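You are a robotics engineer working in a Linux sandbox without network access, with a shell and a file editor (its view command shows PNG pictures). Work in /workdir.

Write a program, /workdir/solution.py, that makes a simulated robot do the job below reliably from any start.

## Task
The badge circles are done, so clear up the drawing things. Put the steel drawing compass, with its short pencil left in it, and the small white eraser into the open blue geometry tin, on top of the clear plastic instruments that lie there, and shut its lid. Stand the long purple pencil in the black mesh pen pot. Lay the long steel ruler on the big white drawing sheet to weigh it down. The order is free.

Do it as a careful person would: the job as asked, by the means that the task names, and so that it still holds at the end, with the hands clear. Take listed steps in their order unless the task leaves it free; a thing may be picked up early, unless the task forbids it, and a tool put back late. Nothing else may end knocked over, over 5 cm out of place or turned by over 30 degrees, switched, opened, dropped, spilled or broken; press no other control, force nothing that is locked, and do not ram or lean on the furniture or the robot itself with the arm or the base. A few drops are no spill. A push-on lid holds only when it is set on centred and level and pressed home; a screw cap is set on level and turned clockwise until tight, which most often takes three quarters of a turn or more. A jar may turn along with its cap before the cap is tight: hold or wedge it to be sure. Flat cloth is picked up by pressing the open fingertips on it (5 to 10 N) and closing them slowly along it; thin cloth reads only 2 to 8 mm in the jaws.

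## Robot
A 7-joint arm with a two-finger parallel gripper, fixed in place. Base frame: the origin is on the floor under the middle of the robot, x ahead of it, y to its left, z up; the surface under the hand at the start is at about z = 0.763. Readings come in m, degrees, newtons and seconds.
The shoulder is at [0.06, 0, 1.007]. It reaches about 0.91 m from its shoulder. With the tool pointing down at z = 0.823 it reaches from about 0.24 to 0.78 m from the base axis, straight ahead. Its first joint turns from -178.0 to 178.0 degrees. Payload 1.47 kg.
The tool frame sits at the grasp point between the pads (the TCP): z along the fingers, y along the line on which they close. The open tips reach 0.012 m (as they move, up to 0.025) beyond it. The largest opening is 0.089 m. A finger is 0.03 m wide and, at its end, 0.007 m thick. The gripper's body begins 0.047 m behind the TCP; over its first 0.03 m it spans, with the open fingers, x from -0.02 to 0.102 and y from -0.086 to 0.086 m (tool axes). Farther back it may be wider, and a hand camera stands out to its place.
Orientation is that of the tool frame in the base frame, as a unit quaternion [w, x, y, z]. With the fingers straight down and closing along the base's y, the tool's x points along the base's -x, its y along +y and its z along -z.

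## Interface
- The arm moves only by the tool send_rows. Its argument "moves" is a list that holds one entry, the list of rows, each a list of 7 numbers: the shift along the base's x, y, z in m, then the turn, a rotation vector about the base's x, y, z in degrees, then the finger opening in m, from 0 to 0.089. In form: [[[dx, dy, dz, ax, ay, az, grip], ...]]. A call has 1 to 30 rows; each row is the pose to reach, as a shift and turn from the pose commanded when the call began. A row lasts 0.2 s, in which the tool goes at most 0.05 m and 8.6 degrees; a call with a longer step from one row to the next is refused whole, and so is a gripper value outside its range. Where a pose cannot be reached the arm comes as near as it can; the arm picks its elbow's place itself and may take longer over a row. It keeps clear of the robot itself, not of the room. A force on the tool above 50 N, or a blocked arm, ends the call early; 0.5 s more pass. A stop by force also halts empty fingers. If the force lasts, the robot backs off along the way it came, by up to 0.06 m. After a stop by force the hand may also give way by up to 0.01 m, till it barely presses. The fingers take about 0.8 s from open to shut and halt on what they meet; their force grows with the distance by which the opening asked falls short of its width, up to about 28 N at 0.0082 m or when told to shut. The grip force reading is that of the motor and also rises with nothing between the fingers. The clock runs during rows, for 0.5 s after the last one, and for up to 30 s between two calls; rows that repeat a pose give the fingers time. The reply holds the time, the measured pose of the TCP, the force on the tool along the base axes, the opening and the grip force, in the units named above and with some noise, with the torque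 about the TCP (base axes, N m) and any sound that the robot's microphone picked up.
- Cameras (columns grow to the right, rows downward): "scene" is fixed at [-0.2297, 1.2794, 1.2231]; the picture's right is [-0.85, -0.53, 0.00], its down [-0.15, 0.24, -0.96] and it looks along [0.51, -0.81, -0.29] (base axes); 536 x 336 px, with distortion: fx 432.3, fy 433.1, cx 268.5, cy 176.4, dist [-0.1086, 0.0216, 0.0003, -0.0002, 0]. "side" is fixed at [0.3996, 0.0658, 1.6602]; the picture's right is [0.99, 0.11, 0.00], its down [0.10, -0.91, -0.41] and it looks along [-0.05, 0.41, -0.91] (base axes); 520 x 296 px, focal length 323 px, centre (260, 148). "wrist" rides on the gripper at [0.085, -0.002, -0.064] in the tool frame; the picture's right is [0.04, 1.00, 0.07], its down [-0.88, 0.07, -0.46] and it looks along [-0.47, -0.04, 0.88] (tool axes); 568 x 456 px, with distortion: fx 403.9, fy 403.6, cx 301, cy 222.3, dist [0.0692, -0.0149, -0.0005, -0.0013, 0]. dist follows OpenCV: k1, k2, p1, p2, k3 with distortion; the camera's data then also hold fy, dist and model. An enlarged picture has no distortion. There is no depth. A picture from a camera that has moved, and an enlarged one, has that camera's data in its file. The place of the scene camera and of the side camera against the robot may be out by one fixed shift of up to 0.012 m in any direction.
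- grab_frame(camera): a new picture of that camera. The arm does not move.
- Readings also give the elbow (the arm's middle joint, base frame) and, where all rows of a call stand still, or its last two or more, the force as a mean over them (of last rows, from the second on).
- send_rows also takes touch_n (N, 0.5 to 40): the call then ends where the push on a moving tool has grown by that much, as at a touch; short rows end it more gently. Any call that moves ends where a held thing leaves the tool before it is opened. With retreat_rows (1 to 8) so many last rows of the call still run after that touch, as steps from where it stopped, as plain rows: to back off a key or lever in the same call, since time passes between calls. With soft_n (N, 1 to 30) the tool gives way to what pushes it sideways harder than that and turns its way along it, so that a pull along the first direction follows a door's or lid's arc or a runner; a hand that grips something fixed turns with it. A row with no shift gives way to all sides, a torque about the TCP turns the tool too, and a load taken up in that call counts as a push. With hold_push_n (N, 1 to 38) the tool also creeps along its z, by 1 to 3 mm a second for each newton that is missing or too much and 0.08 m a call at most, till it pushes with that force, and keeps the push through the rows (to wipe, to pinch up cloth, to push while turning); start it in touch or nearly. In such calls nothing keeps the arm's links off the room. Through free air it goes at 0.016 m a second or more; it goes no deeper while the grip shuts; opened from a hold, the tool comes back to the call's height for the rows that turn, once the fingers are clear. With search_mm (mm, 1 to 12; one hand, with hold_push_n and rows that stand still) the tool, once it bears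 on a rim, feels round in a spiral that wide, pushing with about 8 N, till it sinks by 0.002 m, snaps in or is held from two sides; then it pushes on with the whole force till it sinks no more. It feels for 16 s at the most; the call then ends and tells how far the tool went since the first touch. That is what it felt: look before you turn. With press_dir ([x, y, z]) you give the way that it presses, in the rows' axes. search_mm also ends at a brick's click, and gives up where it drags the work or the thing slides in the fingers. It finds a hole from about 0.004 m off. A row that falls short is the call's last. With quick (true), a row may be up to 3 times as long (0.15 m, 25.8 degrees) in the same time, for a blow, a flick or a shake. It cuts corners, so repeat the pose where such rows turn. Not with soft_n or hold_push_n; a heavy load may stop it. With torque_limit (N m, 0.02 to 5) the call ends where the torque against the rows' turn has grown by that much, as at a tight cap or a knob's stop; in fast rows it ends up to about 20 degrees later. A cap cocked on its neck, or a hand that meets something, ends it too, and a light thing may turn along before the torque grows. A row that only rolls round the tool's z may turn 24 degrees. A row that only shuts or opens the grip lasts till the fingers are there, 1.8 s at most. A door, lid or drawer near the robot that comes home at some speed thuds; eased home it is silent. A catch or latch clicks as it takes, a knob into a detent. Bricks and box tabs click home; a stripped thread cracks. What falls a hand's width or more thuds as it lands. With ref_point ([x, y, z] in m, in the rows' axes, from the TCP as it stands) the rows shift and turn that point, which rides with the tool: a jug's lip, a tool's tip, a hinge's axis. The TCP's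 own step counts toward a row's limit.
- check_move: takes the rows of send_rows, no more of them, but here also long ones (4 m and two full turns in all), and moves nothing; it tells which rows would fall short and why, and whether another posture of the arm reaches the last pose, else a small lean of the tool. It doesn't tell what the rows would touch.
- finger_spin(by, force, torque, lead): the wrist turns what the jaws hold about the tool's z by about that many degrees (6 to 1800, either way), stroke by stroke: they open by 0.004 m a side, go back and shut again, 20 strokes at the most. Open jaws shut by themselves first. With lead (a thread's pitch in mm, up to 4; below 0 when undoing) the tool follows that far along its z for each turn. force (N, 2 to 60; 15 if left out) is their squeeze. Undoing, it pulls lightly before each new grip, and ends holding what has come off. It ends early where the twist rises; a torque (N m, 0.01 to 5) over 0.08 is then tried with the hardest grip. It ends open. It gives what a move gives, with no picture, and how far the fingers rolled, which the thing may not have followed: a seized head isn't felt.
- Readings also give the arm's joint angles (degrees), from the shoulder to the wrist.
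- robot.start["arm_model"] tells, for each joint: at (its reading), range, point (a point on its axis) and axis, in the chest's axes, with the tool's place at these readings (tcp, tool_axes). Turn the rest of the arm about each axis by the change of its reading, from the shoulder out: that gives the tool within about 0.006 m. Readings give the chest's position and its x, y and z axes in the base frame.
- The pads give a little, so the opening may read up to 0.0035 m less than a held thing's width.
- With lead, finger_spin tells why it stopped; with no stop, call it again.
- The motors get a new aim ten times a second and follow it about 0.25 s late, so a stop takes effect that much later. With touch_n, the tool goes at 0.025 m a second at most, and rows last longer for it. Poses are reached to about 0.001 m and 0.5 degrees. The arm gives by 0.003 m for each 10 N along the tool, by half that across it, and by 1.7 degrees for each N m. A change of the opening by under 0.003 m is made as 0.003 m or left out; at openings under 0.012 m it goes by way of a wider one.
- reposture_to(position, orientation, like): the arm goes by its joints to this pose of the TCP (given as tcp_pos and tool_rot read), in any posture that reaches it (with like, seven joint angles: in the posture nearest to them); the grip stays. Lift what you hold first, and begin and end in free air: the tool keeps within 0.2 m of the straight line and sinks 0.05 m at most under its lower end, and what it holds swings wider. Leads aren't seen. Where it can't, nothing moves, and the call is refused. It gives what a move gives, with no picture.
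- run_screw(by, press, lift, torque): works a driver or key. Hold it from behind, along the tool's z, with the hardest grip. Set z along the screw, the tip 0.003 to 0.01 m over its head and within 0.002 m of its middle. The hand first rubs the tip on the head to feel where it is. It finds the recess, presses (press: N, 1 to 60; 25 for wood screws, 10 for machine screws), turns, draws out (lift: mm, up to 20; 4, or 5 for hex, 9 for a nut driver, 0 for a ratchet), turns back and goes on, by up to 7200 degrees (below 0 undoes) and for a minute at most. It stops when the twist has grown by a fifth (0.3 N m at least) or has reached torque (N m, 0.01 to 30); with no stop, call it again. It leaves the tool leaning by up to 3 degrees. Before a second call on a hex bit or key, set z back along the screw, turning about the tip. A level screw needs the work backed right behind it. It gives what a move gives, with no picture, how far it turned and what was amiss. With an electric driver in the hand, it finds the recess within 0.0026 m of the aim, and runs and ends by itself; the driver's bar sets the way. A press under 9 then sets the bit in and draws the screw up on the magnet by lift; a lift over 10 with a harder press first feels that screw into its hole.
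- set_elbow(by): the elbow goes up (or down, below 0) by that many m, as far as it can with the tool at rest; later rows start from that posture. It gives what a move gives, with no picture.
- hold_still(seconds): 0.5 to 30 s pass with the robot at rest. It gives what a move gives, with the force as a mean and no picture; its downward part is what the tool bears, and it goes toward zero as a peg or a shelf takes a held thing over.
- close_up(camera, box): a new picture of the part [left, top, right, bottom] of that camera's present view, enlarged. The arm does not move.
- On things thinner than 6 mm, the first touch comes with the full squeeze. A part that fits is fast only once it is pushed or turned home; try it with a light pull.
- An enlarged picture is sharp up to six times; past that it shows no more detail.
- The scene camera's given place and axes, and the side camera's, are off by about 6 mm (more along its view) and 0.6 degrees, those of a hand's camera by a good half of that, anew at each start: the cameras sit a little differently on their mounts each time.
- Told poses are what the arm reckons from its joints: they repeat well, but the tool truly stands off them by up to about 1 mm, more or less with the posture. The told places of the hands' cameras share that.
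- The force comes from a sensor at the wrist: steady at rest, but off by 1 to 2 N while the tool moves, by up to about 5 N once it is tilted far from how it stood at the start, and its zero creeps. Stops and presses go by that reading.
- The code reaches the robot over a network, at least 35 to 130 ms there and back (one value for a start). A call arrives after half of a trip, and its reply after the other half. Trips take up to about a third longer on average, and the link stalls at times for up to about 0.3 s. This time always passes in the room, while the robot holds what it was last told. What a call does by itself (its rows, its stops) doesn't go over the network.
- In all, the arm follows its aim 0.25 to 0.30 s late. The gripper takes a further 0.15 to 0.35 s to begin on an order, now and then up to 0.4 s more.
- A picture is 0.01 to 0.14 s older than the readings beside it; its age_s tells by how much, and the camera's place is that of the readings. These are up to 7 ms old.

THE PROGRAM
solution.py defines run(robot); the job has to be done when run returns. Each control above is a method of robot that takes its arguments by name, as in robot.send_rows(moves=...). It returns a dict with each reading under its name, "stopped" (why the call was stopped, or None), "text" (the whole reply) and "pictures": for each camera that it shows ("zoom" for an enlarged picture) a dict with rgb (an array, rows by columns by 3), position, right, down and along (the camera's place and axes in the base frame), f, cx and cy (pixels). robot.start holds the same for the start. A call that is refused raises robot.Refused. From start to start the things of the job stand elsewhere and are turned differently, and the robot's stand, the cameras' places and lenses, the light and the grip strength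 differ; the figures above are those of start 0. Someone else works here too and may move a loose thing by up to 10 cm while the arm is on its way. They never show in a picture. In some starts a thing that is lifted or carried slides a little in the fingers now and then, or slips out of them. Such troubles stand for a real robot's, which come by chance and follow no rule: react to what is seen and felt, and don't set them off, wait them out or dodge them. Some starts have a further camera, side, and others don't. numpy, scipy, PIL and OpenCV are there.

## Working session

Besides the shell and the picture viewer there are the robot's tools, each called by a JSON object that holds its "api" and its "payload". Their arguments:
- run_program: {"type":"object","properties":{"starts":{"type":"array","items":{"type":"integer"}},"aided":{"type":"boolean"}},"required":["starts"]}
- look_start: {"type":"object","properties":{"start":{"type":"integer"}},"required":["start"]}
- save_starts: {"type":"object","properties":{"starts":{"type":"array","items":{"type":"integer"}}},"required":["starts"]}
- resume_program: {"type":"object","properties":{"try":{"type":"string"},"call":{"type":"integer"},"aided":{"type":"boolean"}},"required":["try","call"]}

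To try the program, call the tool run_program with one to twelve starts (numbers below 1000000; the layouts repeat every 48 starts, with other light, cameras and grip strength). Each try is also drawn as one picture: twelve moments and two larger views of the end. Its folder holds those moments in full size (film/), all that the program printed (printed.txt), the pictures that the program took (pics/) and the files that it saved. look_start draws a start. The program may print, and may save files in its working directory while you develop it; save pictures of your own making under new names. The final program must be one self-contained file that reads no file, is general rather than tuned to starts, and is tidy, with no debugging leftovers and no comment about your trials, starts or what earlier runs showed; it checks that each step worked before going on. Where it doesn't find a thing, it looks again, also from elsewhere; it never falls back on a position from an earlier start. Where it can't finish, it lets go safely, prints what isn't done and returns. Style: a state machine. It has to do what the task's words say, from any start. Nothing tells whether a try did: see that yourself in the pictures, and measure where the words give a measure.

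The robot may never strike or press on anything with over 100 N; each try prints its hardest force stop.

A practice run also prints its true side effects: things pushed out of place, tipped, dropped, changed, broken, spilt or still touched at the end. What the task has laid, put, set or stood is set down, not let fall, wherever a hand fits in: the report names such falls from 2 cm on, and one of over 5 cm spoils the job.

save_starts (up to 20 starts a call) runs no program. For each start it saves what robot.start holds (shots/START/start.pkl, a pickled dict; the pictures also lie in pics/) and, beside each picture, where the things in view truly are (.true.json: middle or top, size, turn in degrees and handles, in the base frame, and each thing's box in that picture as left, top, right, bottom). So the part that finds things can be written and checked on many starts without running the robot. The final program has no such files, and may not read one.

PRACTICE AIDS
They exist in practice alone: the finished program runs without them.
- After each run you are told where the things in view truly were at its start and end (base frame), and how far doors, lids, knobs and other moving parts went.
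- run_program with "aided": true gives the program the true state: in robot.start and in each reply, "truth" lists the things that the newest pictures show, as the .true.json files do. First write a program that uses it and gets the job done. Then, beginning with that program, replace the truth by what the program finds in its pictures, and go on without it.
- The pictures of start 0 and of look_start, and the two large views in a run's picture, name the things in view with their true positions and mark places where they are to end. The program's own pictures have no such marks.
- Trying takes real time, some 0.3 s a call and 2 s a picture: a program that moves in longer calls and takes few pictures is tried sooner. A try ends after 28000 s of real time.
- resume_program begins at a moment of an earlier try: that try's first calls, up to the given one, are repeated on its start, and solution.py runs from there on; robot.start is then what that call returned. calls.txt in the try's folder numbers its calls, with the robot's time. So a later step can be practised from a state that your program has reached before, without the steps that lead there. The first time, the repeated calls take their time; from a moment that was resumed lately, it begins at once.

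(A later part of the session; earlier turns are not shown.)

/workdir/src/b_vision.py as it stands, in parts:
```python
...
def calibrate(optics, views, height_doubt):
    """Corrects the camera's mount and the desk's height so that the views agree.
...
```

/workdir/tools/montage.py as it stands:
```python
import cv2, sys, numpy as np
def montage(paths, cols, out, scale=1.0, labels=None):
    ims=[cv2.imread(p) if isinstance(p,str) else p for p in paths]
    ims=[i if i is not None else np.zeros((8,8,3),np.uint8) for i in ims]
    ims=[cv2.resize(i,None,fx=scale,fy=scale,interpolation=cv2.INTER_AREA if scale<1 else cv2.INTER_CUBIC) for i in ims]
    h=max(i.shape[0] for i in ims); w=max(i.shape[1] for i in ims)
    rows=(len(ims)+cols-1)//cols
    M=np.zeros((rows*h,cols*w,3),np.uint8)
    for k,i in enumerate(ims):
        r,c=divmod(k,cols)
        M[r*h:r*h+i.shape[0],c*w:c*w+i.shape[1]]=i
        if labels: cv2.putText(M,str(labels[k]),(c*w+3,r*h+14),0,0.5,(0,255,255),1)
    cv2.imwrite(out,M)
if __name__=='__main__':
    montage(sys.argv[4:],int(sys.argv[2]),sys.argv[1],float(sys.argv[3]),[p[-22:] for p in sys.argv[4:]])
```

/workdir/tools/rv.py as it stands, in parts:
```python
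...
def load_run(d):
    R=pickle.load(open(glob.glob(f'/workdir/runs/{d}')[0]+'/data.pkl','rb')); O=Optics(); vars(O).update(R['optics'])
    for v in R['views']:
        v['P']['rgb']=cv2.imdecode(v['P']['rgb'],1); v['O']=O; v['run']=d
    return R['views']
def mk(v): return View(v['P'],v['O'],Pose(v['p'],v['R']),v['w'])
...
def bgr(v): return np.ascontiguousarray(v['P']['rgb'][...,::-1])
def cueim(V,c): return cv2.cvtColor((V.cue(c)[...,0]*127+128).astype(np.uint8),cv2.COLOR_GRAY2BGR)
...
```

```bash
cd /workdir && cat src/e_job.py
```

```text
# ------------------------------------------------------------- state machine

HOVER = 0.036           # height from which the hand goes straight down
ROUNDS = 10             # times that a chore is taken up before it is left undone
PATIENCE = 150          # setbacks after which the whole job is given up
LID_WIDE = 112          # the lid is leaned back this far to make room for the hand

GOALS = {"compass": "the compass is not in the tin",
         "eraser": "the eraser is not in the tin",
         "lid": "the tin's lid is not shut",
         "ruler": "the ruler is not on the drawing sheet",
         "pencil": "the long pencil is not in the pen pot"}

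Grasp = namedtuple("Grasp", "pose width")
# With the tool in the pose rest, the held thing would lie at place.
Held = namedtuple("Held", "place rest width")


def pinch(point, yaw, pitch, width):
    """A grasp whose fingertips stand on the desk on both sides of a point."""
    heel = point - heading(yaw) * np.interp(pitch, (0, 24), (FINGER_HALF_WIDTH, 0.006))
    return Grasp(pose_with((-FINGER_HALF_WIDTH, 0, tip_reach(width + 0.016)), heel,
                           tool(yaw, pitch)), width)


def outward_first(yaws, point):
    """The yaws, beginning with those that leave the wrist least twisted over a point."""
    return sorted(yaws, key=lambda yaw: abs(wrap(yaw - azimuth(point))))


class Job:
    """The state machine: each state is a method that returns the next state."""

    def __init__(self, robot):
        self.robot, self.arm = robot, Arm(robot)
        self.desk = Desk(self.arm)
        self.done, self.rounds = set(), Counter()
        self.chore = self.held = self.trouble = None
        self.eraser_end = -1    # the end of the tin that the compass leaves free
        self.tin_before = {}    # for a chore: a view of the tin without its thing, and the tin's place
        self.scoop, self.ruler_carried = None, False

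    def run(self):
        state, setbacks = self.choose, 0
        while state and setbacks < PATIENCE:
            try:
                state = state()
            except (Setback, self.robot.Refused) as trouble:
                print(f"{self.chore}: {trouble}")
                self.trouble, setbacks = trouble, setbacks + 1
                state = self.put_down_here if state == self.set_aside else self.recover
        for chore, complaint in GOALS.items():
            if chore not in self.done:
                print(f"Not done: {complaint}.")

    def choose(self):
        for self.chore, state in (("survey", self.survey), ("compass", self.make_room),
                                  ("eraser", self.make_room), ("lid", self.shut_lid),
                                  ("ruler", self.look_at_sheet), ("pencil", self.look_in_pot)):
            needs = {"survey": set(), "lid": {"compass", "eraser"}}.get(self.chore, {"survey"})
            if self.chore not in self.done and needs <= self.done and self.rounds[self.chore] < ROUNDS:
                self.rounds[self.chore] += 1
                return state
        return self.withdraw

    def tick_off(self):
        self.done.add(self.chore)
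        return self.choose

    def survey(self):
        self.desk.survey()
        return self.tick_off

    def withdraw(self):
        self.arm.rise(max(0.0, self.desk.z + 0.28 - self.arm.pose.tcp[2]), step=0.03)

    def recover(self):
        """Gets the hand off the desk and sees whether it still holds its thing."""
        arm, desk = self.arm, self.desk
        if self.held:
            arm.set_grip(0)
            # The ruler is too thin for the opening alone to tell that it is gone.
            if arm.opening < EMPTY and (arm.felt_slip or self.chore != "ruler"):
                desk.places[self.chore] = Place(arm.pose.world(desk.load).mean(axis=0), 0.0)
                self.forget_load()
        arm.rise(np.clip(desk.z + 0.075 - arm.pose.tcp[2], 0.0, HOVER))
        if isinstance(self.trouble, Stuck):
            self.withdraw()
            arm.straighten(arm.pose)
        if not self.held:
            return self.choose
        return self.aim_anew if isinstance(self.trouble, Moved) else self.set_aside

    def aim_anew(self):
        """Finds the place again that the held thing is to go to."""
        target, state = {"ruler": ("sheet", self.lay_ruler),
                         "pencil": ("pot", self.stand_pencil)}.get(self.chore,
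                                                                   ("tin", self.lay_in_tin))
        self.desk.locate(target)
        return state

    def set_aside(self):
        """Takes the held thing to a bare spot, so that it can be picked up afresh."""
        place, spot = self.held.place, self.desk.bare_spot()
        aside = Place(spot, place.yaw + azimuth(spot) - azimuth(place.at))
        self.desk.travel(self.held.rest.carried(place, aside).raised(HOVER))
        return self.put_down_here

    def put_down_here(self):
        arm, desk = self.arm, self.desk
        arm.feel_down(arm.pose.tcp[2] - desk.z, 2.5, step=0.0015)
        desk.places[self.chore] = Place(arm.pose.world(desk.load).mean(axis=0), 0.0)
        self.let_go(0.06, 0.003)
        arm.rise(0.05)
        return self.choose

    # Steps that several chores share.

    def take(self, place, grasps):
        """Picks a thing up with one of the grasps that are free and in reach."""
        arm, desk = self.arm, self.desk
        usable = (grasp for grasp in grasps if desk.is_clear([grasp.pose], grasp.width + 0.016)
                  and arm.reaches(grasp.pose.raised(HOVER + 0.005), grasp.pose))
        grasp = next(usable, None)
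        if grasp is None:
            raise Setback("the hand cannot get at it")
        arm.grip = grasp.width + 0.016
        desk.travel(grasp.pose.raised(HOVER))
        if not desk.heights(place.body(), 0).any():
            desk.confirm(self.chore)
        self.touch_down(grasp.pose, 0.007, 3)
        if grasp.width > 0.01:
            arm.rise(tip_reach(grasp.width) - tip_reach(arm.opening) + 0.001)
        arm.set_grip(0)
        if arm.stopped or abs(arm.opening - grasp.width) > 0.004:
            arm.set_grip(grasp.width + 0.016)
            raise Setback("the fingers missed it")
        self.hold(place, arm.pose)
        arm.move(arm.pose.raised(HOVER), step=0.01)

    def hold(self, place, rest):
        self.held, self.arm.felt_slip = Held(place, rest, self.arm.opening), False
        self.desk.load = rest.local(place.body()[::10])

    def check_hold(self):
        if self.arm.felt_slip or self.arm.opening < self.held.width - 0.004:
            raise Setback("it has slipped in the fingers")

    def forget_load(self):
        self.held, self.desk.load = None, np.empty((0, 3))

    def touch_down(self, pose, slack, force):
        """Lowers the tool until it touches, which has to be within slack of the pose."""
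        self.arm.move(pose.raised(slack), step=0.004, touch_n=force + 2)
        if not self.arm.feel_down(2 * slack, force):
            raise Setback(f"no touch where one was due {self.arm.stopped}")

    def let_go(self, opening, rise):
        """Opens the fingers a little above what they would rub on."""
        self.arm.rise(rise)
        self.arm.set_grip(opening)
        self.forget_load()

    # The tin.

    def lid_pose(self, tin, point, edge):
        """Upright fingers whose front (+1) or back (-1) edge has its tip at a point."""
        return pose_with((edge * FINGER_HALF_WIDTH, 0, tip_reach(self.arm.grip)), point,
                         tool(tin.yaw - 90))

    def make_room(self):
        """Leans the lid well back, so that the hand fits over the tin."""
        tin = self.desk.locate("tin")
        if self.desk.lid < 60:
            raise Setback("the tin is not open")
        if self.desk.lid < LID_WIDE - 6:
            self.arm.grip = 0.04
            start, end = (self.lid_pose(tin, lid_point(tin, angle, TIN_WIDTH, proud) - UP * 0.015, -1)
                          for angle, proud in ((self.desk.lid, -0.028), (LID_WIDE, -0.007)))
            self.desk.travel(start.raised(0.05))
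            self.desk.confirm("tin")
            self.arm.move(start, step=0.005, touch_n=5)
            self.arm.move(end, start, step=0.005)
            self.desk.locate("tin")
            if self.desk.lid < LID_WIDE - 9:
                raise Setback("the lid did not lean back")
        return self.look_in_tin

    def look_in_tin(self):
        """Sees whether the thing lies well in the tin, or else where it has to be picked up."""
        desk, tin = self.desk, self.desk.places["tin"]
        pick = self.pick_compass if self.chore == "compass" else self.pick_eraser
        desk.view.mark_changes(tin, *self.tin_before.setdefault(self.chore, (desk.view, tin)))
        place = desk.seek(self.chore, tin.at, 0.1)
        x, y, _ = tin.local(place.body()).T
        outside = slab(TIN_LENGTH, TIN_WIDTH)(x, y) > 0
        if place.score < 0.35 or outside.mean() > 0.8:
            desk.locate(self.chore)
            return pick
        desk.places[self.chore] = place
        if outside.any():
            return pick
        if self.chore == "compass":
            self.eraser_end = -np.sign(x.min() + x.max())
        elif np.sum(slab(0.036, 0.016)(*place.local(desk.places["compass"].body()).T[:2]) < 0) > 20:
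            return pick
        return self.tick_off

    def pick_compass(self):
        compass = self.desk.places["compass"]
        head = compass.world([-0.002, 0, 0])
        self.take(compass, [pinch(head, yaw, pitch, 0.017) for pitch in (0, 8, 16, 24)
                            for yaw in outward_first((compass.yaw, compass.yaw + 180), head)])
        return self.lay_in_tin

    def pick_eraser(self):
        eraser = self.desk.places["eraser"]
        self.take(eraser, [pinch(eraser.at, yaw, pitch, width) for pitch in (0, 8, 16, 24, 32, 40)
                           for turns, width in (((0, 180), 0.019), ((90, 270), 0.039))
                           for yaw in outward_first(np.add(eraser.yaw, turns), eraser.at)[:1]])
        return self.lay_in_tin

    def berths(self, tin):
        """The places in the tin that the held thing may take."""
        if self.chore == "eraser":
            spot = tin.world([0.063 * self.eraser_end, -0.002, 0.003])
            return [Place(spot, tin.yaw + angle) for angle in (90, 270)]
        body = self.held.place.local(self.held.place.body())
        pivot = [-0.056, -(body[:, 1].min() + body[:, 1].max()) / 2, 0]
        middles = [Place(tin.world([0, -0.003, 0.003]), tin.yaw + angle) for angle in (180, 0)]
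        return [Place(middle.world(pivot), middle.yaw) for middle in middles]

    def lay_in_tin(self):
        arm, desk, tin = self.arm, self.desk, self.desk.places["tin"]
        poses = []
        for berth in self.berths(tin):
            pose = self.held.rest.carried(self.held.place, berth)
            if abs(pose.axes[:, 1] @ tin.across) > 0.7:
                pose = pose.turned(berth.at, tin.along, 6)     # knuckles away from the lid
            elif pose.axes[:, 0] @ tin.across < 0:
                pitch = np.degrees(np.arcsin(pose.axes[2, 0]))
                pose = pose.turned(berth.at, pose.axes[:, 1], -pitch)
            else:
                continue                                       # the camera would meet the lid
            poses.append(pose)
        poses.sort(key=lambda pose: -pose.axes[:, 0] @ heading(azimuth(tin.at)))
        for pose in poses:
            over = pose.raised(HOVER)
            before = over.shifted(-0.07 * tin.across)
            if arm.reaches(before, over, pose):
                break
        else:
            raise Setback("the hand cannot reach into the tin")
        desk.travel(before)
        arm.move(over, step=0.012)
        desk.confirm("tin")
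        self.check_hold()
        self.touch_down(pose, 0.014, 2.5)
        self.let_go(self.held.width + 0.009, 0.001)
        arm.move(arm.pose.raised(HOVER), before.raised(0.02), step=0.01)
        return self.choose

    def shut_lid(self):
        """Pushes the lid down along its arc and presses it until the catch clicks."""
        arm, desk = self.arm, self.desk
        tin = desk.locate("tin")
        arm.grip = 0.02
        behind = self.lid_pose(tin, lid_point(tin, desk.lid + 4, 0.08, 0.018), 1)
        desk.travel(behind.raised(0.05).shifted(-0.08 * tin.across))
        desk.confirm("tin")
        arm.move(behind.raised(0.05))
        arm.move(behind, step=0.005, touch_n=5)
        arm.move(*(self.lid_pose(tin, lid_point(tin, angle, 0.078, 0.002), 1)
                   for angle in np.linspace(min(desk.lid, 85), 12, 8)), step=0.005, touch_n=10)
        arm.feel_down(0.03, 3)
        gap = arm.pose.tcp[2] - tip_reach(arm.opening) - desk.z - TIN_HEIGHT
        if gap > 0.012:
            raise Setback("something is in the way of the lid")
        clicked = arm.heard_click
        for force in (20, 30, 40):
            if not clicked:
                arm.feel_down(0.025, force)
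                clicked = arm.heard_click
        arm.rise(0.04)
        if desk.locate("tin").shape is not SHUT_TIN or not clicked:
            raise Setback("the catch did not take")
        return self.tick_off

    # The ruler.

    def look_at_sheet(self):
        """Sees whether the ruler lies on the sheet, from several sides as glare may hide it."""
        desk, sheet = self.desk, self.desk.locate("sheet")
        for aside in (0, 0.12, -0.12) if self.ruler_carried else ():
            view = desk.look_at(sheet.world([aside, 0, 0]), 0.36) if aside else desk.view
            piece = search([view], RULER_PIECE, sheet.at, 0.06, desk.holds)
            if piece.score > 0.2 and abs(piece.local(sheet.at)[1]) < 0.07:
                return self.tick_off
        return self.size_up_ruler

    def size_up_ruler(self):
        ruler = self.desk.locate("ruler")
        x, y, _ = self.desk.places["sheet"].local(ruler.body()).T
        if np.mean(slab(SHEET_LENGTH, SHEET_WIDTH)(x, y) < 0) > 0.6:
            return self.tick_off
        self.scoop = Scoop(self.desk.edge, ruler)
        return self.pick_ruler if self.scoop.is_possible(self.desk) else self.slide_ruler

    def slide_ruler(self):
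        """Slides the ruler under the fingertips until one end juts over the desk's edge."""
        arm, desk, ruler = self.arm, self.desk, self.desk.places["ruler"]
        desk.sweep(0.45, (92, 60, 28, -4))
        desk.look_at(ruler.at, 0.42)
        way = plan_slide(desk, ruler)
        for yaw in outward_first(ruler.yaw + np.arange(0, 360, 45), ruler.at):
            poses = walk(pose_with((0, 0, tip_reach(0)), ruler.at, tool(yaw)), way, desk.edge.along)
            if desk.is_clear(poses, 0) and arm.reaches(*poses[::len(poses) // 12 + 1], poses[-1]):
                break
        else:
            raise Setback("the hand cannot lead it to the edge")
        arm.set_grip(0)
        desk.travel(poses[0].raised(HOVER))
        desk.confirm("ruler")
        self.touch_down(poses[0], 0.007, 3)
        arm.rise(-0.005)
        arm.move(*walk(arm.pose, way, desk.edge.along), step=0.0075)
        arm.rise(0.04)
        desk.places["ruler"] = way[-1]
        return self.choose

    def pick_ruler(self):
        arm, desk, scoop = self.arm, self.desk, self.scoop
        above, *approach, grip = scoop.route
        arm.grip = SCOOP_OPENING
        desk.travel(above)
        desk.confirm("ruler")
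        arm.move(*approach, step=0.02)
        if arm.gets_to(grip, step=0.005, touch_n=5):
            arm.set_grip(0.02)
            arm.grip = 0
            arm.rise(0.004)
            arm.set_grip(0)
        if not EMPTY < arm.opening < 0.005:
            arm.set_grip(SCOOP_OPENING)
            arm.move(*approach[::-1], above, step=0.01)
            raise Setback("the fingers missed it")
        self.hold(scoop.ruler, scoop.pose(scoop.ruler))
        self.ruler_carried = True
        arm.move(grip.raised(0.035), above.raised(-0.01), step=0.006)
        return self.lay_ruler

    def lay_ruler(self):
        """Sets the ruler's long edge down on the sheet and lets it sink flat."""
        arm, desk, sheet = self.arm, self.desk, self.desk.places["sheet"]
        ruler = self.scoop.ruler
        for (angles, nearer), pitch in product((((33, 147, 213, 327), 0), ((0, 180), 0.05)),
                                               (80, 70, 60)):
            middle = sheet.at - heading(azimuth(sheet.at)) * nearer
            yaws = sorted(np.add(sheet.yaw, angles), key=lambda yaw: abs(wrap(yaw - ruler.yaw)))
            poses = (self.scoop.pose(Place(middle, yaw), pitch) for yaw in yaws)
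            pose = next((pose for pose in poses if desk.is_clear([pose], 0.06)
                         and arm.reaches(pose.raised(0.06), pose)), None)
            if pose:
                break
        else:
            raise Setback("the hand cannot reach the sheet")
        desk.travel(pose.raised(0.028))
        desk.confirm("sheet")
        self.check_hold()
        arm.gets_to(self.just_over_paper(pose, 0.012), step=0.003, touch_n=2.5)
        for opening in np.arange(0.012, 0.061, 0.008):
            arm.set_grip(opening)
            self.forget_load()
            arm.move(self.just_over_paper(pose, opening + 0.008), step=0.004)
        arm.rise(0.05)
        desk.places["ruler"] = Place(middle, 0.0)
        return self.choose

    def just_over_paper(self, pose, opening):
        """The pose at the height where the fingers, so far open, stay just off the sheet."""
        return pose.raised(self.desk.z + 0.004 - pose.world(hand_points(opening))[:, 2].min())

    # The pencil.

    def look_in_pot(self):
        """Sees whether the pencil's purple shows over the pot's floor."""
        desk = self.desk
        pot = desk.locate("pot")
        floor = desk_grid(pot.at + UP * 0.02, POT_RADIUS, 0.001)
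        inside = np.linalg.norm((floor - pot.at)[..., :2], axis=-1) < POT_RADIUS - 0.003
        purple = mosaic([desk.view], "purple", floor)[0][inside] > 0
        desk.pencil_stands = "pencil" in desk.places and np.count_nonzero(purple) > 40
        return self.tick_off if desk.pencil_stands else self.pick_pencil

    def pick_pencil(self):
        """Takes the pencil near one end, with the tool slanting towards the other."""
        pencil = self.desk.locate("pencil")
        self.take(pencil, [pinch(pencil.at - heading(yaw) * 0.055, yaw, pitch, 0.0077)
                           for pitch in (14, 24)
                           for yaw in outward_first((pencil.yaw, pencil.yaw + 180), pencil.at)])
        return self.stand_pencil

    def stand_pencil(self):
        arm, desk, rest = self.arm, self.desk, self.held.rest
        pot = desk.places["pot"]
        held_yaw = bearing(rest.axes[:, 0])
        end = self.held.place.at + heading(held_yaw) * PENCIL_LENGTH / 2 + UP * 0.004
        upright = rest.turned(end, rest.axes[:, 1], -74)
        for swivel in (-110, 110, -90, 90, -130, 130, -70, 70):
            yaw = azimuth(pot.at) + swivel
            foot = pot.at + heading(yaw) * 0.012 + UP * 0.004
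            over, inside = (upright.carried(Place(end, held_yaw), Place(point, yaw))
                            for point in (pot.at + UP * (POT_HEIGHT + 0.03), foot))
            if arm.reaches(over, inside):
                break
        else:
            raise Setback("the hand cannot reach over the pot")
        desk.travel(over)
        self.check_hold()
        self.touch_down(inside, 0.022, 2)
        if not rim_hides_pencil(desk.look(), pot):
            desk.miss("pot")
        arm.move(arm.pose.raised(0.001).turned(foot, arm.pose.axes[:, 1], 8), step=0.004)
        self.let_go(0.04, 0.0)
        desk.pencil_stands = True
        arm.move(arm.pose.shifted(-0.06 * arm.pose.axes[:, 2]).raised(0.05), step=0.02)
        desk.places["pencil"] = pot
        return self.choose


def run(robot):
    Job(robot).run()
```

```bash
cd /workdir && cat dev/debug.py tools/rv.py tools/rep.sh build.sh tools/ed.py; cat tools/ev.py
```

```text
# ===== development harness (not part of the solution) =====
import pickle as _pk, time as _tm, functools as _ft
np.set_printoptions(precision=4, suppress=True, linewidth=200)
_LOG=open('log.txt','w'); _D=[]; _TR={}; _ST={'state':'', 'n':0, 't':0}
def _log(*a): print(f"[{_ST['n']} {_ST['t']:.0f}s]",*a,file=_LOG,flush=True)
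class _Robot:
    def __init__(s,r): s._r=r; s.start=r.start; s.Refused=r.Refused; s._note(r.start)
    def _note(s,o):
        for t in o.get('truth',[]) or []:
            k=t['name']+('_top' if 'top' in t else ''); old=_TR.get(k); _TR[k]=t
            if old and 'centre' in t and k in('drawing compass','eraser','long pencil','steel ruler','pen pot','geometry tin','drawing sheet'):
                d=np.subtract(t['centre'],old['centre']); job=_ST.get('job')
                if np.linalg.norm(d)>0.006 and not (job and job.chore in k and (job.held or _ST['state'] in('slide_ruler',))): _log('MOVED',k,d,'now',t['centre'],'tcp',o.get('tcp_pos'),'last seen at call',old['_n'])
            t['_n']=_ST['n']
    def __getattr__(s,k):
        f=getattr(s._r,k)
        def g(**kw):
            _ST['n']+=1
            job=_ST.get('job'); key=job and job.held and 'drop '+job.chore; drop=k=='send_rows' and key in _F and _ST['state'] in('lay_in_tin','lay_ruler','stand_pencil')
            if drop:
                _F.remove(key); rows=kw['moves'][0]; rows=rows[:max(1,int(len(rows)*_RNG.uniform(0,0.15 if job.chore=='pencil' else 1)))]
                f(moves=[rows]); f(moves=[[[0]*6+[0.05]]]); kw=dict(moves=[[[0]*7]]); _ST['n']+=2; _log('PRINT FAULT',key)
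            o=f(**kw)
            if drop: o['stopped']='stopped: the held thing left the tool'
            s._note(o); _ST['t']=o.get('t',_ST['t'])
            if k=='check_move' and 'would fall short' in o: _log('   unreachable',o['text'][:150])
            if 'tcp_pos' in o: _log('   .',k,len(kw.get('moves',[[]])[0]),kw.get('touch_n',''),o['tcp_pos'],'w',o['grip_width'],'f',o['force'],o['wrist_torque'] if _inhand(o) else '',_inhand(o),'q',[round(q) for q in o['joint angles']],(o.get('stopped') or '')[:70],[l for l in o['text'].split('\n') if 'heard' in l] or '')
            return o
        return g
def _inhand(o):
    job=_ST.get('job')
    if not (job and job.held): return ''
    R=Rotation.from_quat(np.roll(o['tool_rot'],-1)).as_matrix()
    t=_TR.get({'compass':'drawing compass','eraser':'eraser','pencil':'long pencil','ruler':'steel ruler'}[job.chore])
    return 'in hand '+str(np.round((np.array(t['centre'])-o['tcp_pos'])@R*1000))+('' if t['_n']==_ST['n'] else 'OLD')
def _truth(k):
    T=_TR
    try:
        if k=='compass': return np.array(T['compass head']['centre']),T['drawing compass']['yaw']+71.5
        if k=='sheet': c=np.array(T['drawing sheet']['own_corners']); return c.mean(0),bearing(c[1]-c[0])
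        t=T[{'tin':'geometry tin inside_top','eraser':'eraser','pencil':'long pencil','ruler':'steel ruler','pot':'pen pot_top'}[k]]
        return np.array(t.get('centre',t.get('top'))),t['yaw']
    except KeyError: return np.zeros(3),0
def _err(k,p):
    c,y=_truth(k); per=(p.shape.period if p.shape else 0) or 1e-9
    return f"{k} at {p.at[:2]} yaw {p.yaw:.0f} err {distance(p.at,c)*1000:.1f}mm {(p.yaw-y+per/2)%per-per/2:.0f}d score {p.score:.2f} seen {p.seen:.2f}"
def _wrap(cls,name,after=None,before=None):
    f=getattr(cls,name)
    @_ft.wraps(f)
    def g(self,*a,**k):
        if before: before(self,*a)
        r=f(self,*a,**k)
        if after: after(self,r,*a)
        return r
    setattr(cls,name,g)
def _snap(arm,P):
    _D.append(dict(tag=_ST['state'],sub=_ST.get('sub'),n=_ST['n'],P=dict(P,rgb=cv2.imencode('.png',P['rgb'])[1]),p=arm.pose.tcp,R=arm.pose.axes,w=arm.opening,truth=dict(_TR),known={k:(p.at,p.yaw) for k,p in _ST['job'].desk.places.items()}))
_wrap(Arm,'picture',_snap)
_wrap(Desk,'seek',lambda s,r,k,*a:_log(' seek',_ST['state'],_err(k,r)))
_wrap(Desk,'spot_in_overview',lambda s,r,k,*a:_log(' overview',_err(k,r)))
_wrap(Desk,'locate',None,lambda s,k,*a:_ST.update(sub='locate '+k))
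_wrap(Desk,'note',lambda s,r,k,*a:k=='tin' and _log(' lid',s.lid,_TR.get('geometry tin lid',{}).get('now')))
_wrap(Desk,'survey',lambda s,r:_log(' survey z',round(s.z,4),_TR.get('drawing sheet',{}).get('top_z'),s.optics.shift*1000,np.degrees(s.optics.twist),s.optics.white,'edge',s.edge.at@s.edge.along,s.edge.yaw))
_loc=Desk.locate
def _locate(s,k):
    p=_loc(s,k); key='move '+k; st=_ST['state']; job=_ST['job']
    if key in _F and k in('compass','eraser','pencil') or (key in _F and k=='ruler' and _RNG.random()<0.5) or ('move lid' in _F and st=='shut_lid'):
        _F.remove('move lid' if k=='tin' else key); p=_shift(s,k)
    return p
def _shift(s,k):
    p=s.places[k]; d=heading(_RNG.uniform(0,360))*_RNG.uniform(0.02,0.09); _log('PRINT FAULT move',k,d)
    s.places[k]=Place(p.at+d,p.yaw+_RNG.uniform(-15,15),p.shape,p.score); return s.places[k]
Desk.locate=_locate
def _held(j,r,*a):
    k={'ruler':'sheet','pencil':'pot'}.get(j.chore,'tin')
    if 'move '+k in _F and (j.chore!='compass' or _RNG.random()<0.5): _F.remove('move '+k); _shift(j.desk,k)
_wrap(Job,'hold',_held)
_chk=Job.check_hold
def _check(j):
    if 'aside '+j.chore in _F: _F.remove('aside '+j.chore); raise Setback('FAULT aside')
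    _chk(j)
Job.check_hold=_check
_conf=Desk.confirm
def _confirm(s,k,*a):
    _ST['sub']='confirm '+k
    try: return _conf(s,k,*a)
    finally: _ST['sub']=None; _log(' confirm',_err(k,fit([s.view],s.places[k])),'known off',round(distance(s.places[k].at,_truth(k)[0])*1000))
Desk.confirm=_confirm
for _n in [n for n in vars(Job) if n not in('__init__','run') and callable(getattr(Job,n)) and getattr(Job,n).__code__.co_argcount==1 and n not in ('forget_load','check_hold','hold')]:
    _wrap(Job,_n,None,lambda s,_n=_n:(_ST.update(state=_n,sub=None),_log('STATE',_n,s.chore)))
_F=[]
def run(robot):
    global _RNG
    _RNG=np.random.default_rng(int(abs(np.sum(robot.start['pictures']['wrist']['position']))*1e5))
    for group in FAULTS: _F.append(str(_RNG.choice(group.split('|'))))
    t0=_tm.time(); job=_ST['job']=Job(_Robot(robot))
    import builtins
    globals()['print']=lambda *a,**k:(builtins.print(*a,**k) if k else (builtins.print(f"[{_ST['n']} {_ST['state']}]",*[str(x)[:130] for x in a]),_log('PRINT',*a)))
    job.done|=set(SKIP)
    try: job.run()
    finally:
        _pk.dump(dict(views=_D,optics=vars(job.desk.optics)),open('data.pkl','wb')); _log('END',job.done,dict(job.rounds),'real',round(_tm.time()-t0),'cpu',round(_tm.process_time()))
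"""views of a dev run"""
import pickle,glob,sys,os
sys.path.insert(0,'/workdir/tools')
from montage import montage
for f in sorted(glob.glob('/workdir/src/[a-e]_*.py')): exec(open(f).read())
np.set_printoptions(precision=3,suppress=True,linewidth=190)
def load_run(d):
    R=pickle.load(open(glob.glob(f'/workdir/runs/{d}')[0]+'/data.pkl','rb')); O=Optics(); vars(O).update(R['optics'])
    for v in R['views']:
        v['P']['rgb']=cv2.imdecode(v['P']['rgb'],1); v['O']=O; v['run']=d
    return R['views']
def mk(v): return View(v['P'],v['O'],Pose(v['p'],v['R']),v['w'])
def runs(pat): return [os.path.basename(os.path.dirname(f)) for f in sorted(glob.glob(f'/workdir/runs/{pat}/data.pkl'))]
def tr(v,k):
    T=v['truth']; z=v['O'].desk_z
    if k=='compass': c,y=T['compass head']['centre'],T['drawing compass']['yaw']+71.5
    elif k=='sheet': c=np.array(T['drawing sheet']['own_corners']); c,y=c.mean(0),bearing(c[1]-c[0])
    else:
        t=T[{'tin':'geometry tin inside_top','eraser':'eraser','pencil':'long pencil','ruler':'steel ruler','pot':'pen pot_top'}[k]]; c,y=t.get('centre',t.get('top')),t['yaw']
    return Place(at_height(c,z),y,THINGS[k].shapes[0])
def bgr(v): return np.ascontiguousarray(v['P']['rgb'][...,::-1])
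def cueim(V,c): return cv2.cvtColor((V.cue(c)[...,0]*127+128).astype(np.uint8),cv2.COLOR_GRAY2BGR)
if __name__=='__main__':
    V=load_run(sys.argv[1])
    if len(sys.argv)==2: print([(v['n'],v['tag'],v['sub']) for v in V])
    else:
        ims=[];lab=[]
        for a in sys.argv[2:]:
            n,*c=a.split(':'); v=min(V,key=lambda v:abs(v['n']-int(n))); ims.append(cueim(mk(v),c[0]) if c else bgr(v)); lab.append(f"{v['n']} {v['tag']} {v['sub']}")
        montage(ims,min(3,len(ims)),'/workdir/tmp/m.png',0.85 if len(ims)>2 else 1,lab)
#!/bin/bash
# short report of dev runs: tools/rep.sh 016
for d in /workdir/runs/$1_*; do echo "== $(basename $d) $(grep END $d/log.txt | sed 's/END {[^}]*}//' | tr -d \')"; grep 'MOVED\|PRINT' $d/log.txt | grep -v 'MOVED steel ruler \[[ -]*0.0\?0\?[0-9]* *[ -]*0.0\?0\?[0-9]* *[ -]*0.0[01][0-9]* *\]\|paper\|sketch\|pen cap\|safety' | cut -c1-170 | head -${2:-8}; done
#!/bin/bash
# ./build.sh [dev ["'chore', ..."]]
cd /workdir
cat src/[a-e]_*.py > solution.py
if [ "$1" = dev ]; then echo "SKIP=[$2]; FAULTS=[$3]" >> solution.py; cat dev/debug.py >> solution.py; fi
python3 -c "import solution"
def edit(path,*pairs):
    s=open('/workdir/'+path).read()
    for p in pairs:
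        if len(p)==2:
            assert s.count(p[0])==1,(s.count(p[0]),p[0]); s=s.replace(*p)
        else:
            assert s.count(p[0])==1,(s.count(p[0]),p[0]); a=s.index(p[0]); b=s.index(p[1],a+1) if p[1] else len(s); s=s[:a]+p[2]+s[b:]
    open('/workdir/'+path,'w').write(s)
"""true and false scores of every thing, in the overview and from close by: ev.py 'runs pattern' [variant.py]"""
import sys,os; os.environ['OMP_NUM_THREADS']='1'; os.environ['OPENBLAS_NUM_THREADS']='1'
sys.path.insert(0,'/workdir/tools')
import rv
from rv import *
cv2.setNumThreads(1)
from multiprocessing import Pool
NAMES=sys.argv[2].split(',') if len(sys.argv)>2 else list(THINGS)
def one(r):
    V=load_run(r); out=[]; O=V[0]['O']
    if V[0]['tag']!='survey': return out
    ov=[mk(v) for v in V[:4]]; O.white=np.ones(3,np.float32); O.white=paper_colour(ov); ov=[mk(v) for v in V[:4]]
    D=Desk(None); D.optics=O; D.overview=ov; D.edge=desk_edge(ov,O.desk_z)
    for k in NAMES:
        try: t=tr(V[3],k)
        except KeyError: continue
        sh=THINGS[k].shapes
        a=best_of(search(ov,s,t.at,0.01,D.holds) for s in sh); b=D.spot_in_overview(k,avoid=t.at)
        out.append((k,'over',r,0,a.score,b.score,distance(a.at,t.at)))
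        for v in V[:60]:
            if v['sub']=='locate '+k and v['p'][2]<O.desk_z+0.41:
                t=tr(v,k); W=mk(v); px=W.project(t.at)
                if abs(px[0]-290)>110 or abs(px[1]-200)>110: continue
                a=best_of(search([W],s,t.at,0.012,D.holds) for s in sh); b=best_of(search([W],s,t.at,0.2,lambda g:distance(g,t.at)>0.1) for s in sh)
                out.append((k,'near',r,v['n'],a.score,b.score,distance(a.at,t.at)))
    return out
if __name__=='__main__':
    rs={r.split('_')[1]:r for p in sys.argv[1].split() for r in runs(p)}
    R=[x for o in Pool(int(os.environ.get('NP',4))).map(one,list(rs.values()),1) for x in o]
    nm=lambda x:x[2].split('start')[1]+(f':{x[3]}' if x[3] else '')
    for k in NAMES:
        for kind in ('over','near'):
            X=[x for x in R if x[0]==k and x[1]==kind]
            if not X: continue
            lo=sorted(X,key=lambda x:x[4])[:3]; hi=sorted(X,key=lambda x:-x[5])[:2]; m=min(X,key=lambda x:x[4]-x[5]); e=max(X,key=lambda x:x[6])
            print(f"{k:7} {kind} n{len(X)} med {np.median([x[4] for x in X]):.2f} low",*[f"{x[4]:.2f}({nm(x)})" for x in lo],'false',*[f"{x[5]:.2f}({nm(x)})" for x in hi],f"margin {m[4]-m[5]:.2f}({nm(m)}) err {e[6]*1000:.1f}({nm(e)})")
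```

```bash
cd /workdir && grep -v '   \. ' runs/023_start53/log.txt | grep -i 'survey\|pencil' | head -30; echo; grep -v '   \. ' runs/023_start60/log.txt | head -20; grep -n 'stopped\|force' runs/023_start60/log.txt | head -5
```

```text
[0 0s] STATE survey survey
[23 51s]  survey z 0.7611 0.761 [-2.0617 -3.8462 -4.0316] [ 0.1093 -0.0653 -0.0694] [1.1198 0.9792 0.901 ] edge 0.3830000000000002 40.08989062161174
[23 51s] STATE tick_off survey
[23 51s] STATE choose survey
[143 260s] MOVED long pencil [0.    0.006 0.   ] now [0.361, 0.393, 0.765] tcp [0.3171, 0.2722, 0.786] last seen at call 142
[185 328s] STATE look_in_pot pencil
[188 333s] STATE pick_pencil pencil
[188 333s]  overview pencil at [0.648  0.5167] yaw 150 err 312.6mm 42d score 0.27 seen 0.28
[191 339s]  seek pick_pencil pencil at [0.5102 0.5231] yaw 131 err 198.0mm 23d score 0.09 seen 0.70
[194 342s]  seek pick_pencil pencil at [0.6197 0.4102] yaw 32 err 259.2mm -76d score 0.15 seen 0.63
[197 345s]  seek pick_pencil pencil at [0.5093 0.5369] yaw 3 err 206.6mm 75d score 0.15 seen 0.57
[209 364s]  overview pencil at [0.3633 0.3851] yaw 108 err 8.2mm -0d score 0.29 seen 1.00
[212 371s]  seek pick_pencil pencil at [0.3655 0.3777] yaw 108 err 15.9mm -0d score 0.26 seen 1.00
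[215 374s]  seek pick_pencil pencil at [0.363  0.3855] yaw 108 err 7.7mm -0d score 0.29 seen 1.00
[218 378s]  seek pick_pencil pencil at [0.3634 0.3847] yaw 108 err 8.6mm -0d score 0.23 seen 1.00
[218 378s]  overview pencil at [0.3633 0.3852] yaw 108 err 8.1mm -0d score 0.29 seen 1.00
[221 381s]  seek pick_pencil pencil at [0.3634 0.3846] yaw 108 err 8.7mm -0d score 0.26 seen 1.00
[224 384s]  seek pick_pencil pencil at [0.3636 0.3842] yaw 108 err 9.1mm -0d score 0.29 seen 1.00
[227 387s]  seek pick_pencil pencil at [0.3633 0.3851] yaw 108 err 8.2mm -0d score 0.24 seen 1.00
[242 408s]  overview pencil at [0.8154 0.2383] yaw 89 err 480.0mm -19d score 0.27 seen 0.28
[246 420s]  seek pick_pencil pencil at [0.6924 0.2973] yaw 108 err 344.9mm 0d score 0.09 seen 0.70
[249 423s]  seek pick_pencil pencil at [0.7531 0.155 ] yaw 7 err 458.6mm 79d score 0.15 seen 0.65
[252 426s]  seek pick_pencil pencil at [0.7158 0.265 ] yaw 26 err 377.2mm -82d score 0.11 seen 0.61
[252 426s]  overview pencil at [0.842  0.1124] yaw 115 err 556.9mm 7d score 0.27 seen 0.28
[255 430s]  seek pick_pencil pencil at [0.7315 0.1904] yaw 98 err 422.3mm -10d score 0.09 seen 0.70
[258 433s]  seek pick_pencil pencil at [0.761  0.0396] yaw -1 err 533.8mm 71d score 0.14 seen 0.63
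[261 436s]  seek pick_pencil pencil at [0.7397 0.1543] yaw 16 err 447.7mm 88d score 0.11 seen 0.59
[261 436s] PRINT pencil: the pencil is not to be seen
[261 436s] STATE recover pencil
[262 437s] STATE choose pencil

[0 0s] STATE choose None
[0 0s] STATE survey survey
[14 22s]  overview tin at [0.5108 0.1299] yaw 141 err 3.3mm -0d score 0.55 seen 1.00
[14 22s]  lid 88 89.3
[14 22s]  overview pot at [0.1825 0.3787] yaw -1 err 7.7mm 0d score 0.35 seen 1.00
[24 59s] PRINT survey: the fingers met something other than the desk
[24 59s] STATE recover survey
[25 60s] STATE choose survey
[25 60s] STATE survey survey
[38 81s]  overview tin at [0.5116 0.1335] yaw 141 err 0.6mm 0d score 0.78 seen 1.00
[38 81s]  lid 88 89.3
[38 81s]  overview pot at [0.1778 0.3857] yaw 1 err 0.7mm -0d score 0.51 seen 1.00
[48 118s] PRINT survey: the fingers met something other than the desk
[48 118s] STATE recover survey
[49 119s] STATE choose survey
[49 119s] STATE survey survey
[63 141s]  overview tin at [0.5123 0.1343] yaw 141 err 1.3mm 0d score 0.80 seen 1.00
[63 141s]  lid 90 89.3
[63 141s]  overview pot at [0.178  0.3859] yaw 0 err 0.9mm -0d score 0.54 seen 1.00
[73 177s] PRINT survey: the fingers met something other than the desk
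22:[23 57s]    . send_rows 30 3 [0.0959, 0.6279, 0.793] w 0.02 f [0.0, -0.1, 0.7]   q [80, 42, 9, 86, -7, 52, 4] stopped in row 27: the force on the tool changed by as much as was ask 
47:[47 116s]    . send_rows 30 3 [0.0931, 0.6262, 0.793] w 0.0204 f [-0.1, -0.6, 0.7]   q [72, 44, 20, 86, -17, 53, 10] stopped in row 29: the force on the tool changed by as much as was ask 
73:[72 176s]    . send_rows 30 3 [0.0998, 0.6184, 0.7929] w 0.0204 f [-0.2, -0.4, 0.8]   q [76, 41, 13, 89, -11, 51, 7] stopped in row 29: the force on the tool changed by as much as was ask 
99:[97 235s]    . send_rows 30 3 [0.0987, 0.6177, 0.7932] w 0.0204 f [-0.2, -0.8, 1.2]   q [76, 41, 13, 89, -11, 51, 7] stopped in row 29: the force on the tool changed by as much as was ask 
125:[122 294s]    . send_rows 30 3 [0.0999, 0.6168, 0.7931] w 0.0196 f [0.0, -0.7, 0.7]   q [77, 40, 12, 90, -10, 51, 6] stopped in row 28: the force on the tool changed by as much as was ask 
```

```bash
cd /workdir && cat > tmp/a.py <<'E'
import sys; sys.path.insert(0,'tools')
from rv import *
V=load_run('023_start53')
v=[v for v in V if v['sub']=='locate pencil'][0]
ims=[bgr(V[1]),bgr(V[2]),cueim(mk(V[2]),'purple')]
W=load_run('023_start60')
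ims+=[bgr(W[1]),bgr(W[4]),bgr(W[5])]
montage(ims,3,'tmp/m.png',0.9,None)
E
python3 tmp/a.py
```

```text
(no output)
```

View /workdir/tmp/m.png

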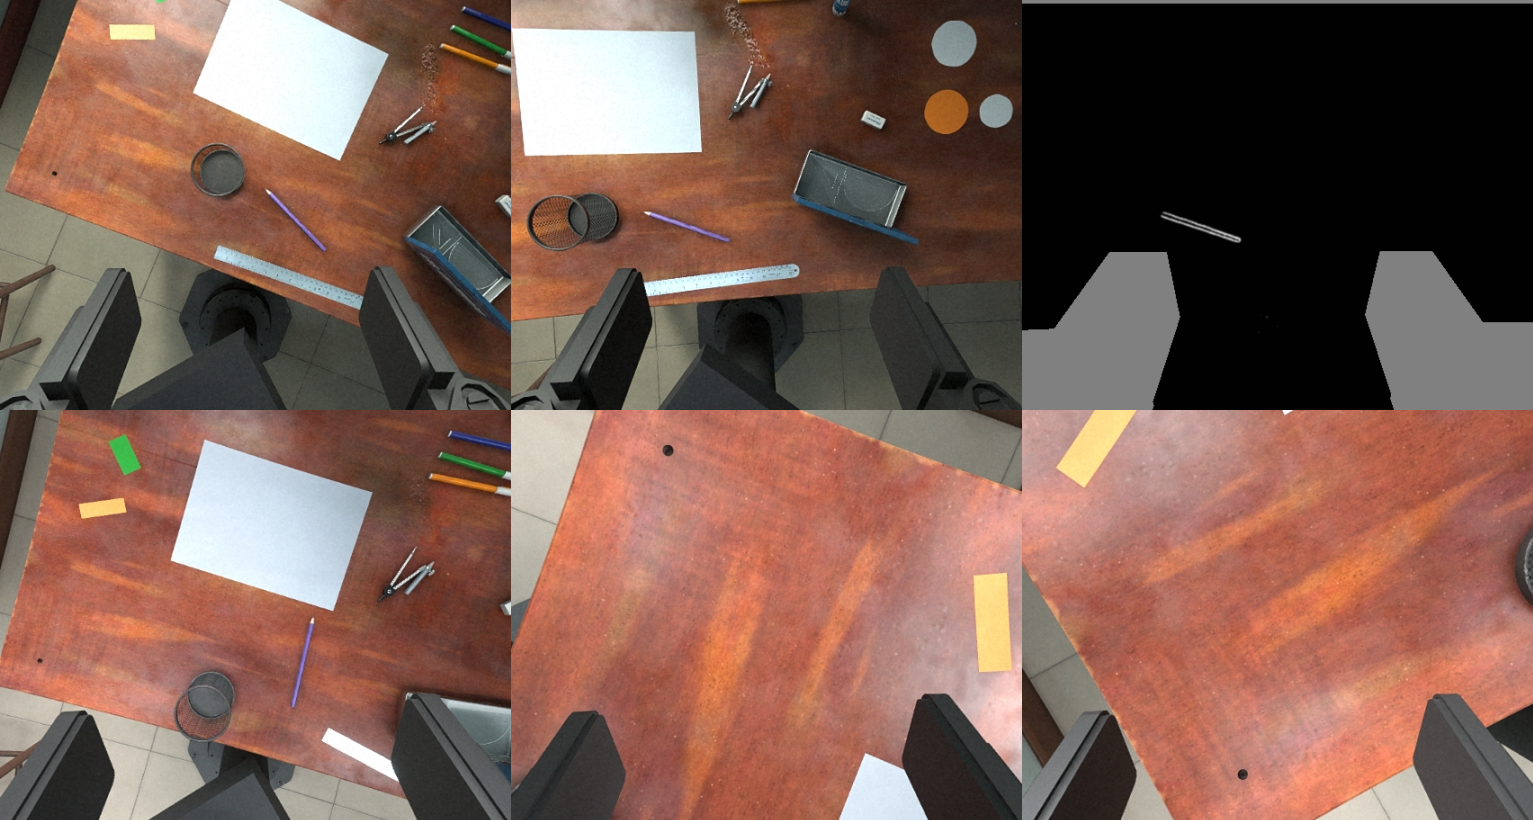

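```bash
cd /workdir && grep -h ' survey z' runs/0{15,16,17,18,20,22,23}_*/log.txt | sed 's/.*survey z//' | python3 -c "
import sys,re,numpy as np
R=np.array([[float(x) for x in re.findall(r'-?\d+\.?\d*(?:e-?\d+)?',l)][:11] for l in sys.stdin if 'None' not in l])
np.set_printoptions(precision=3,suppress=True,linewidth=150)
print(len(R)); print('mean',R.mean(0)); print('std',R.std(0)); print('min',R.min(0)); print('max',R.max(0)); print(np.sort(R[:,4]))
"
cat > tmp/a.py <<'E'
import sys; sys.path.insert(0,'tools')
from rv import *
V=load_run('023_start60'); O=V[0]['O']; O.shift[:]=0; O.twist[:]=0; O.desk_z=0.763
W=[mk(v) for v in V[:6]]
print(calibrate(O,W,0.01),O.desk_z,O.shift,np.degrees(O.twist))
O.desk_z=0.7676
print(calibrate(O,W,0.0001),O.desk_z,O.shift,np.degrees(O.twist))
E
python3 tmp/a.py
```

```text
55
mean [ 0.759  0.759 -0.132 -1.306  0.794 -0.    -0.024 -0.01   0.977  1.005  1.019]
std [0.005 0.005 1.899 2.084 3.716 0.177 0.228 0.212 0.052 0.021 0.047]
min [ 0.75   0.751 -4.553 -4.856 -6.485 -0.345 -0.823 -0.582  0.907  0.965  0.823]
max [0.768 0.769 3.762 3.819 9.392 0.346 0.414 0.447 1.204 1.054 1.083]
[-6.485 -6.201 -6.012 -5.578 -5.153 -4.462 -4.032 -3.646 -3.075 -2.948 -2.45  -1.585 -1.5   -1.316 -1.141 -1.113 -0.777 -0.737 -0.508 -0.416 -0.395
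 -0.377 -0.098  0.42   0.558  0.583  0.593  0.612  0.69   0.718  0.884  0.983  1.174  1.329  1.72   1.919  2.071  2.098  2.193  2.38   2.449  3.133
  3.666  3.904  4.975  5.207  5.244  5.51   5.527  5.793  6.661  6.879  7.193  7.227  9.392]
1006 0.779118694592898 [-0.    -0.002  0.002] [0.229 0.047 0.132]
968 0.7676145106506431 [-0.    -0.002  0.013] [0.228 0.043 0.131]
```

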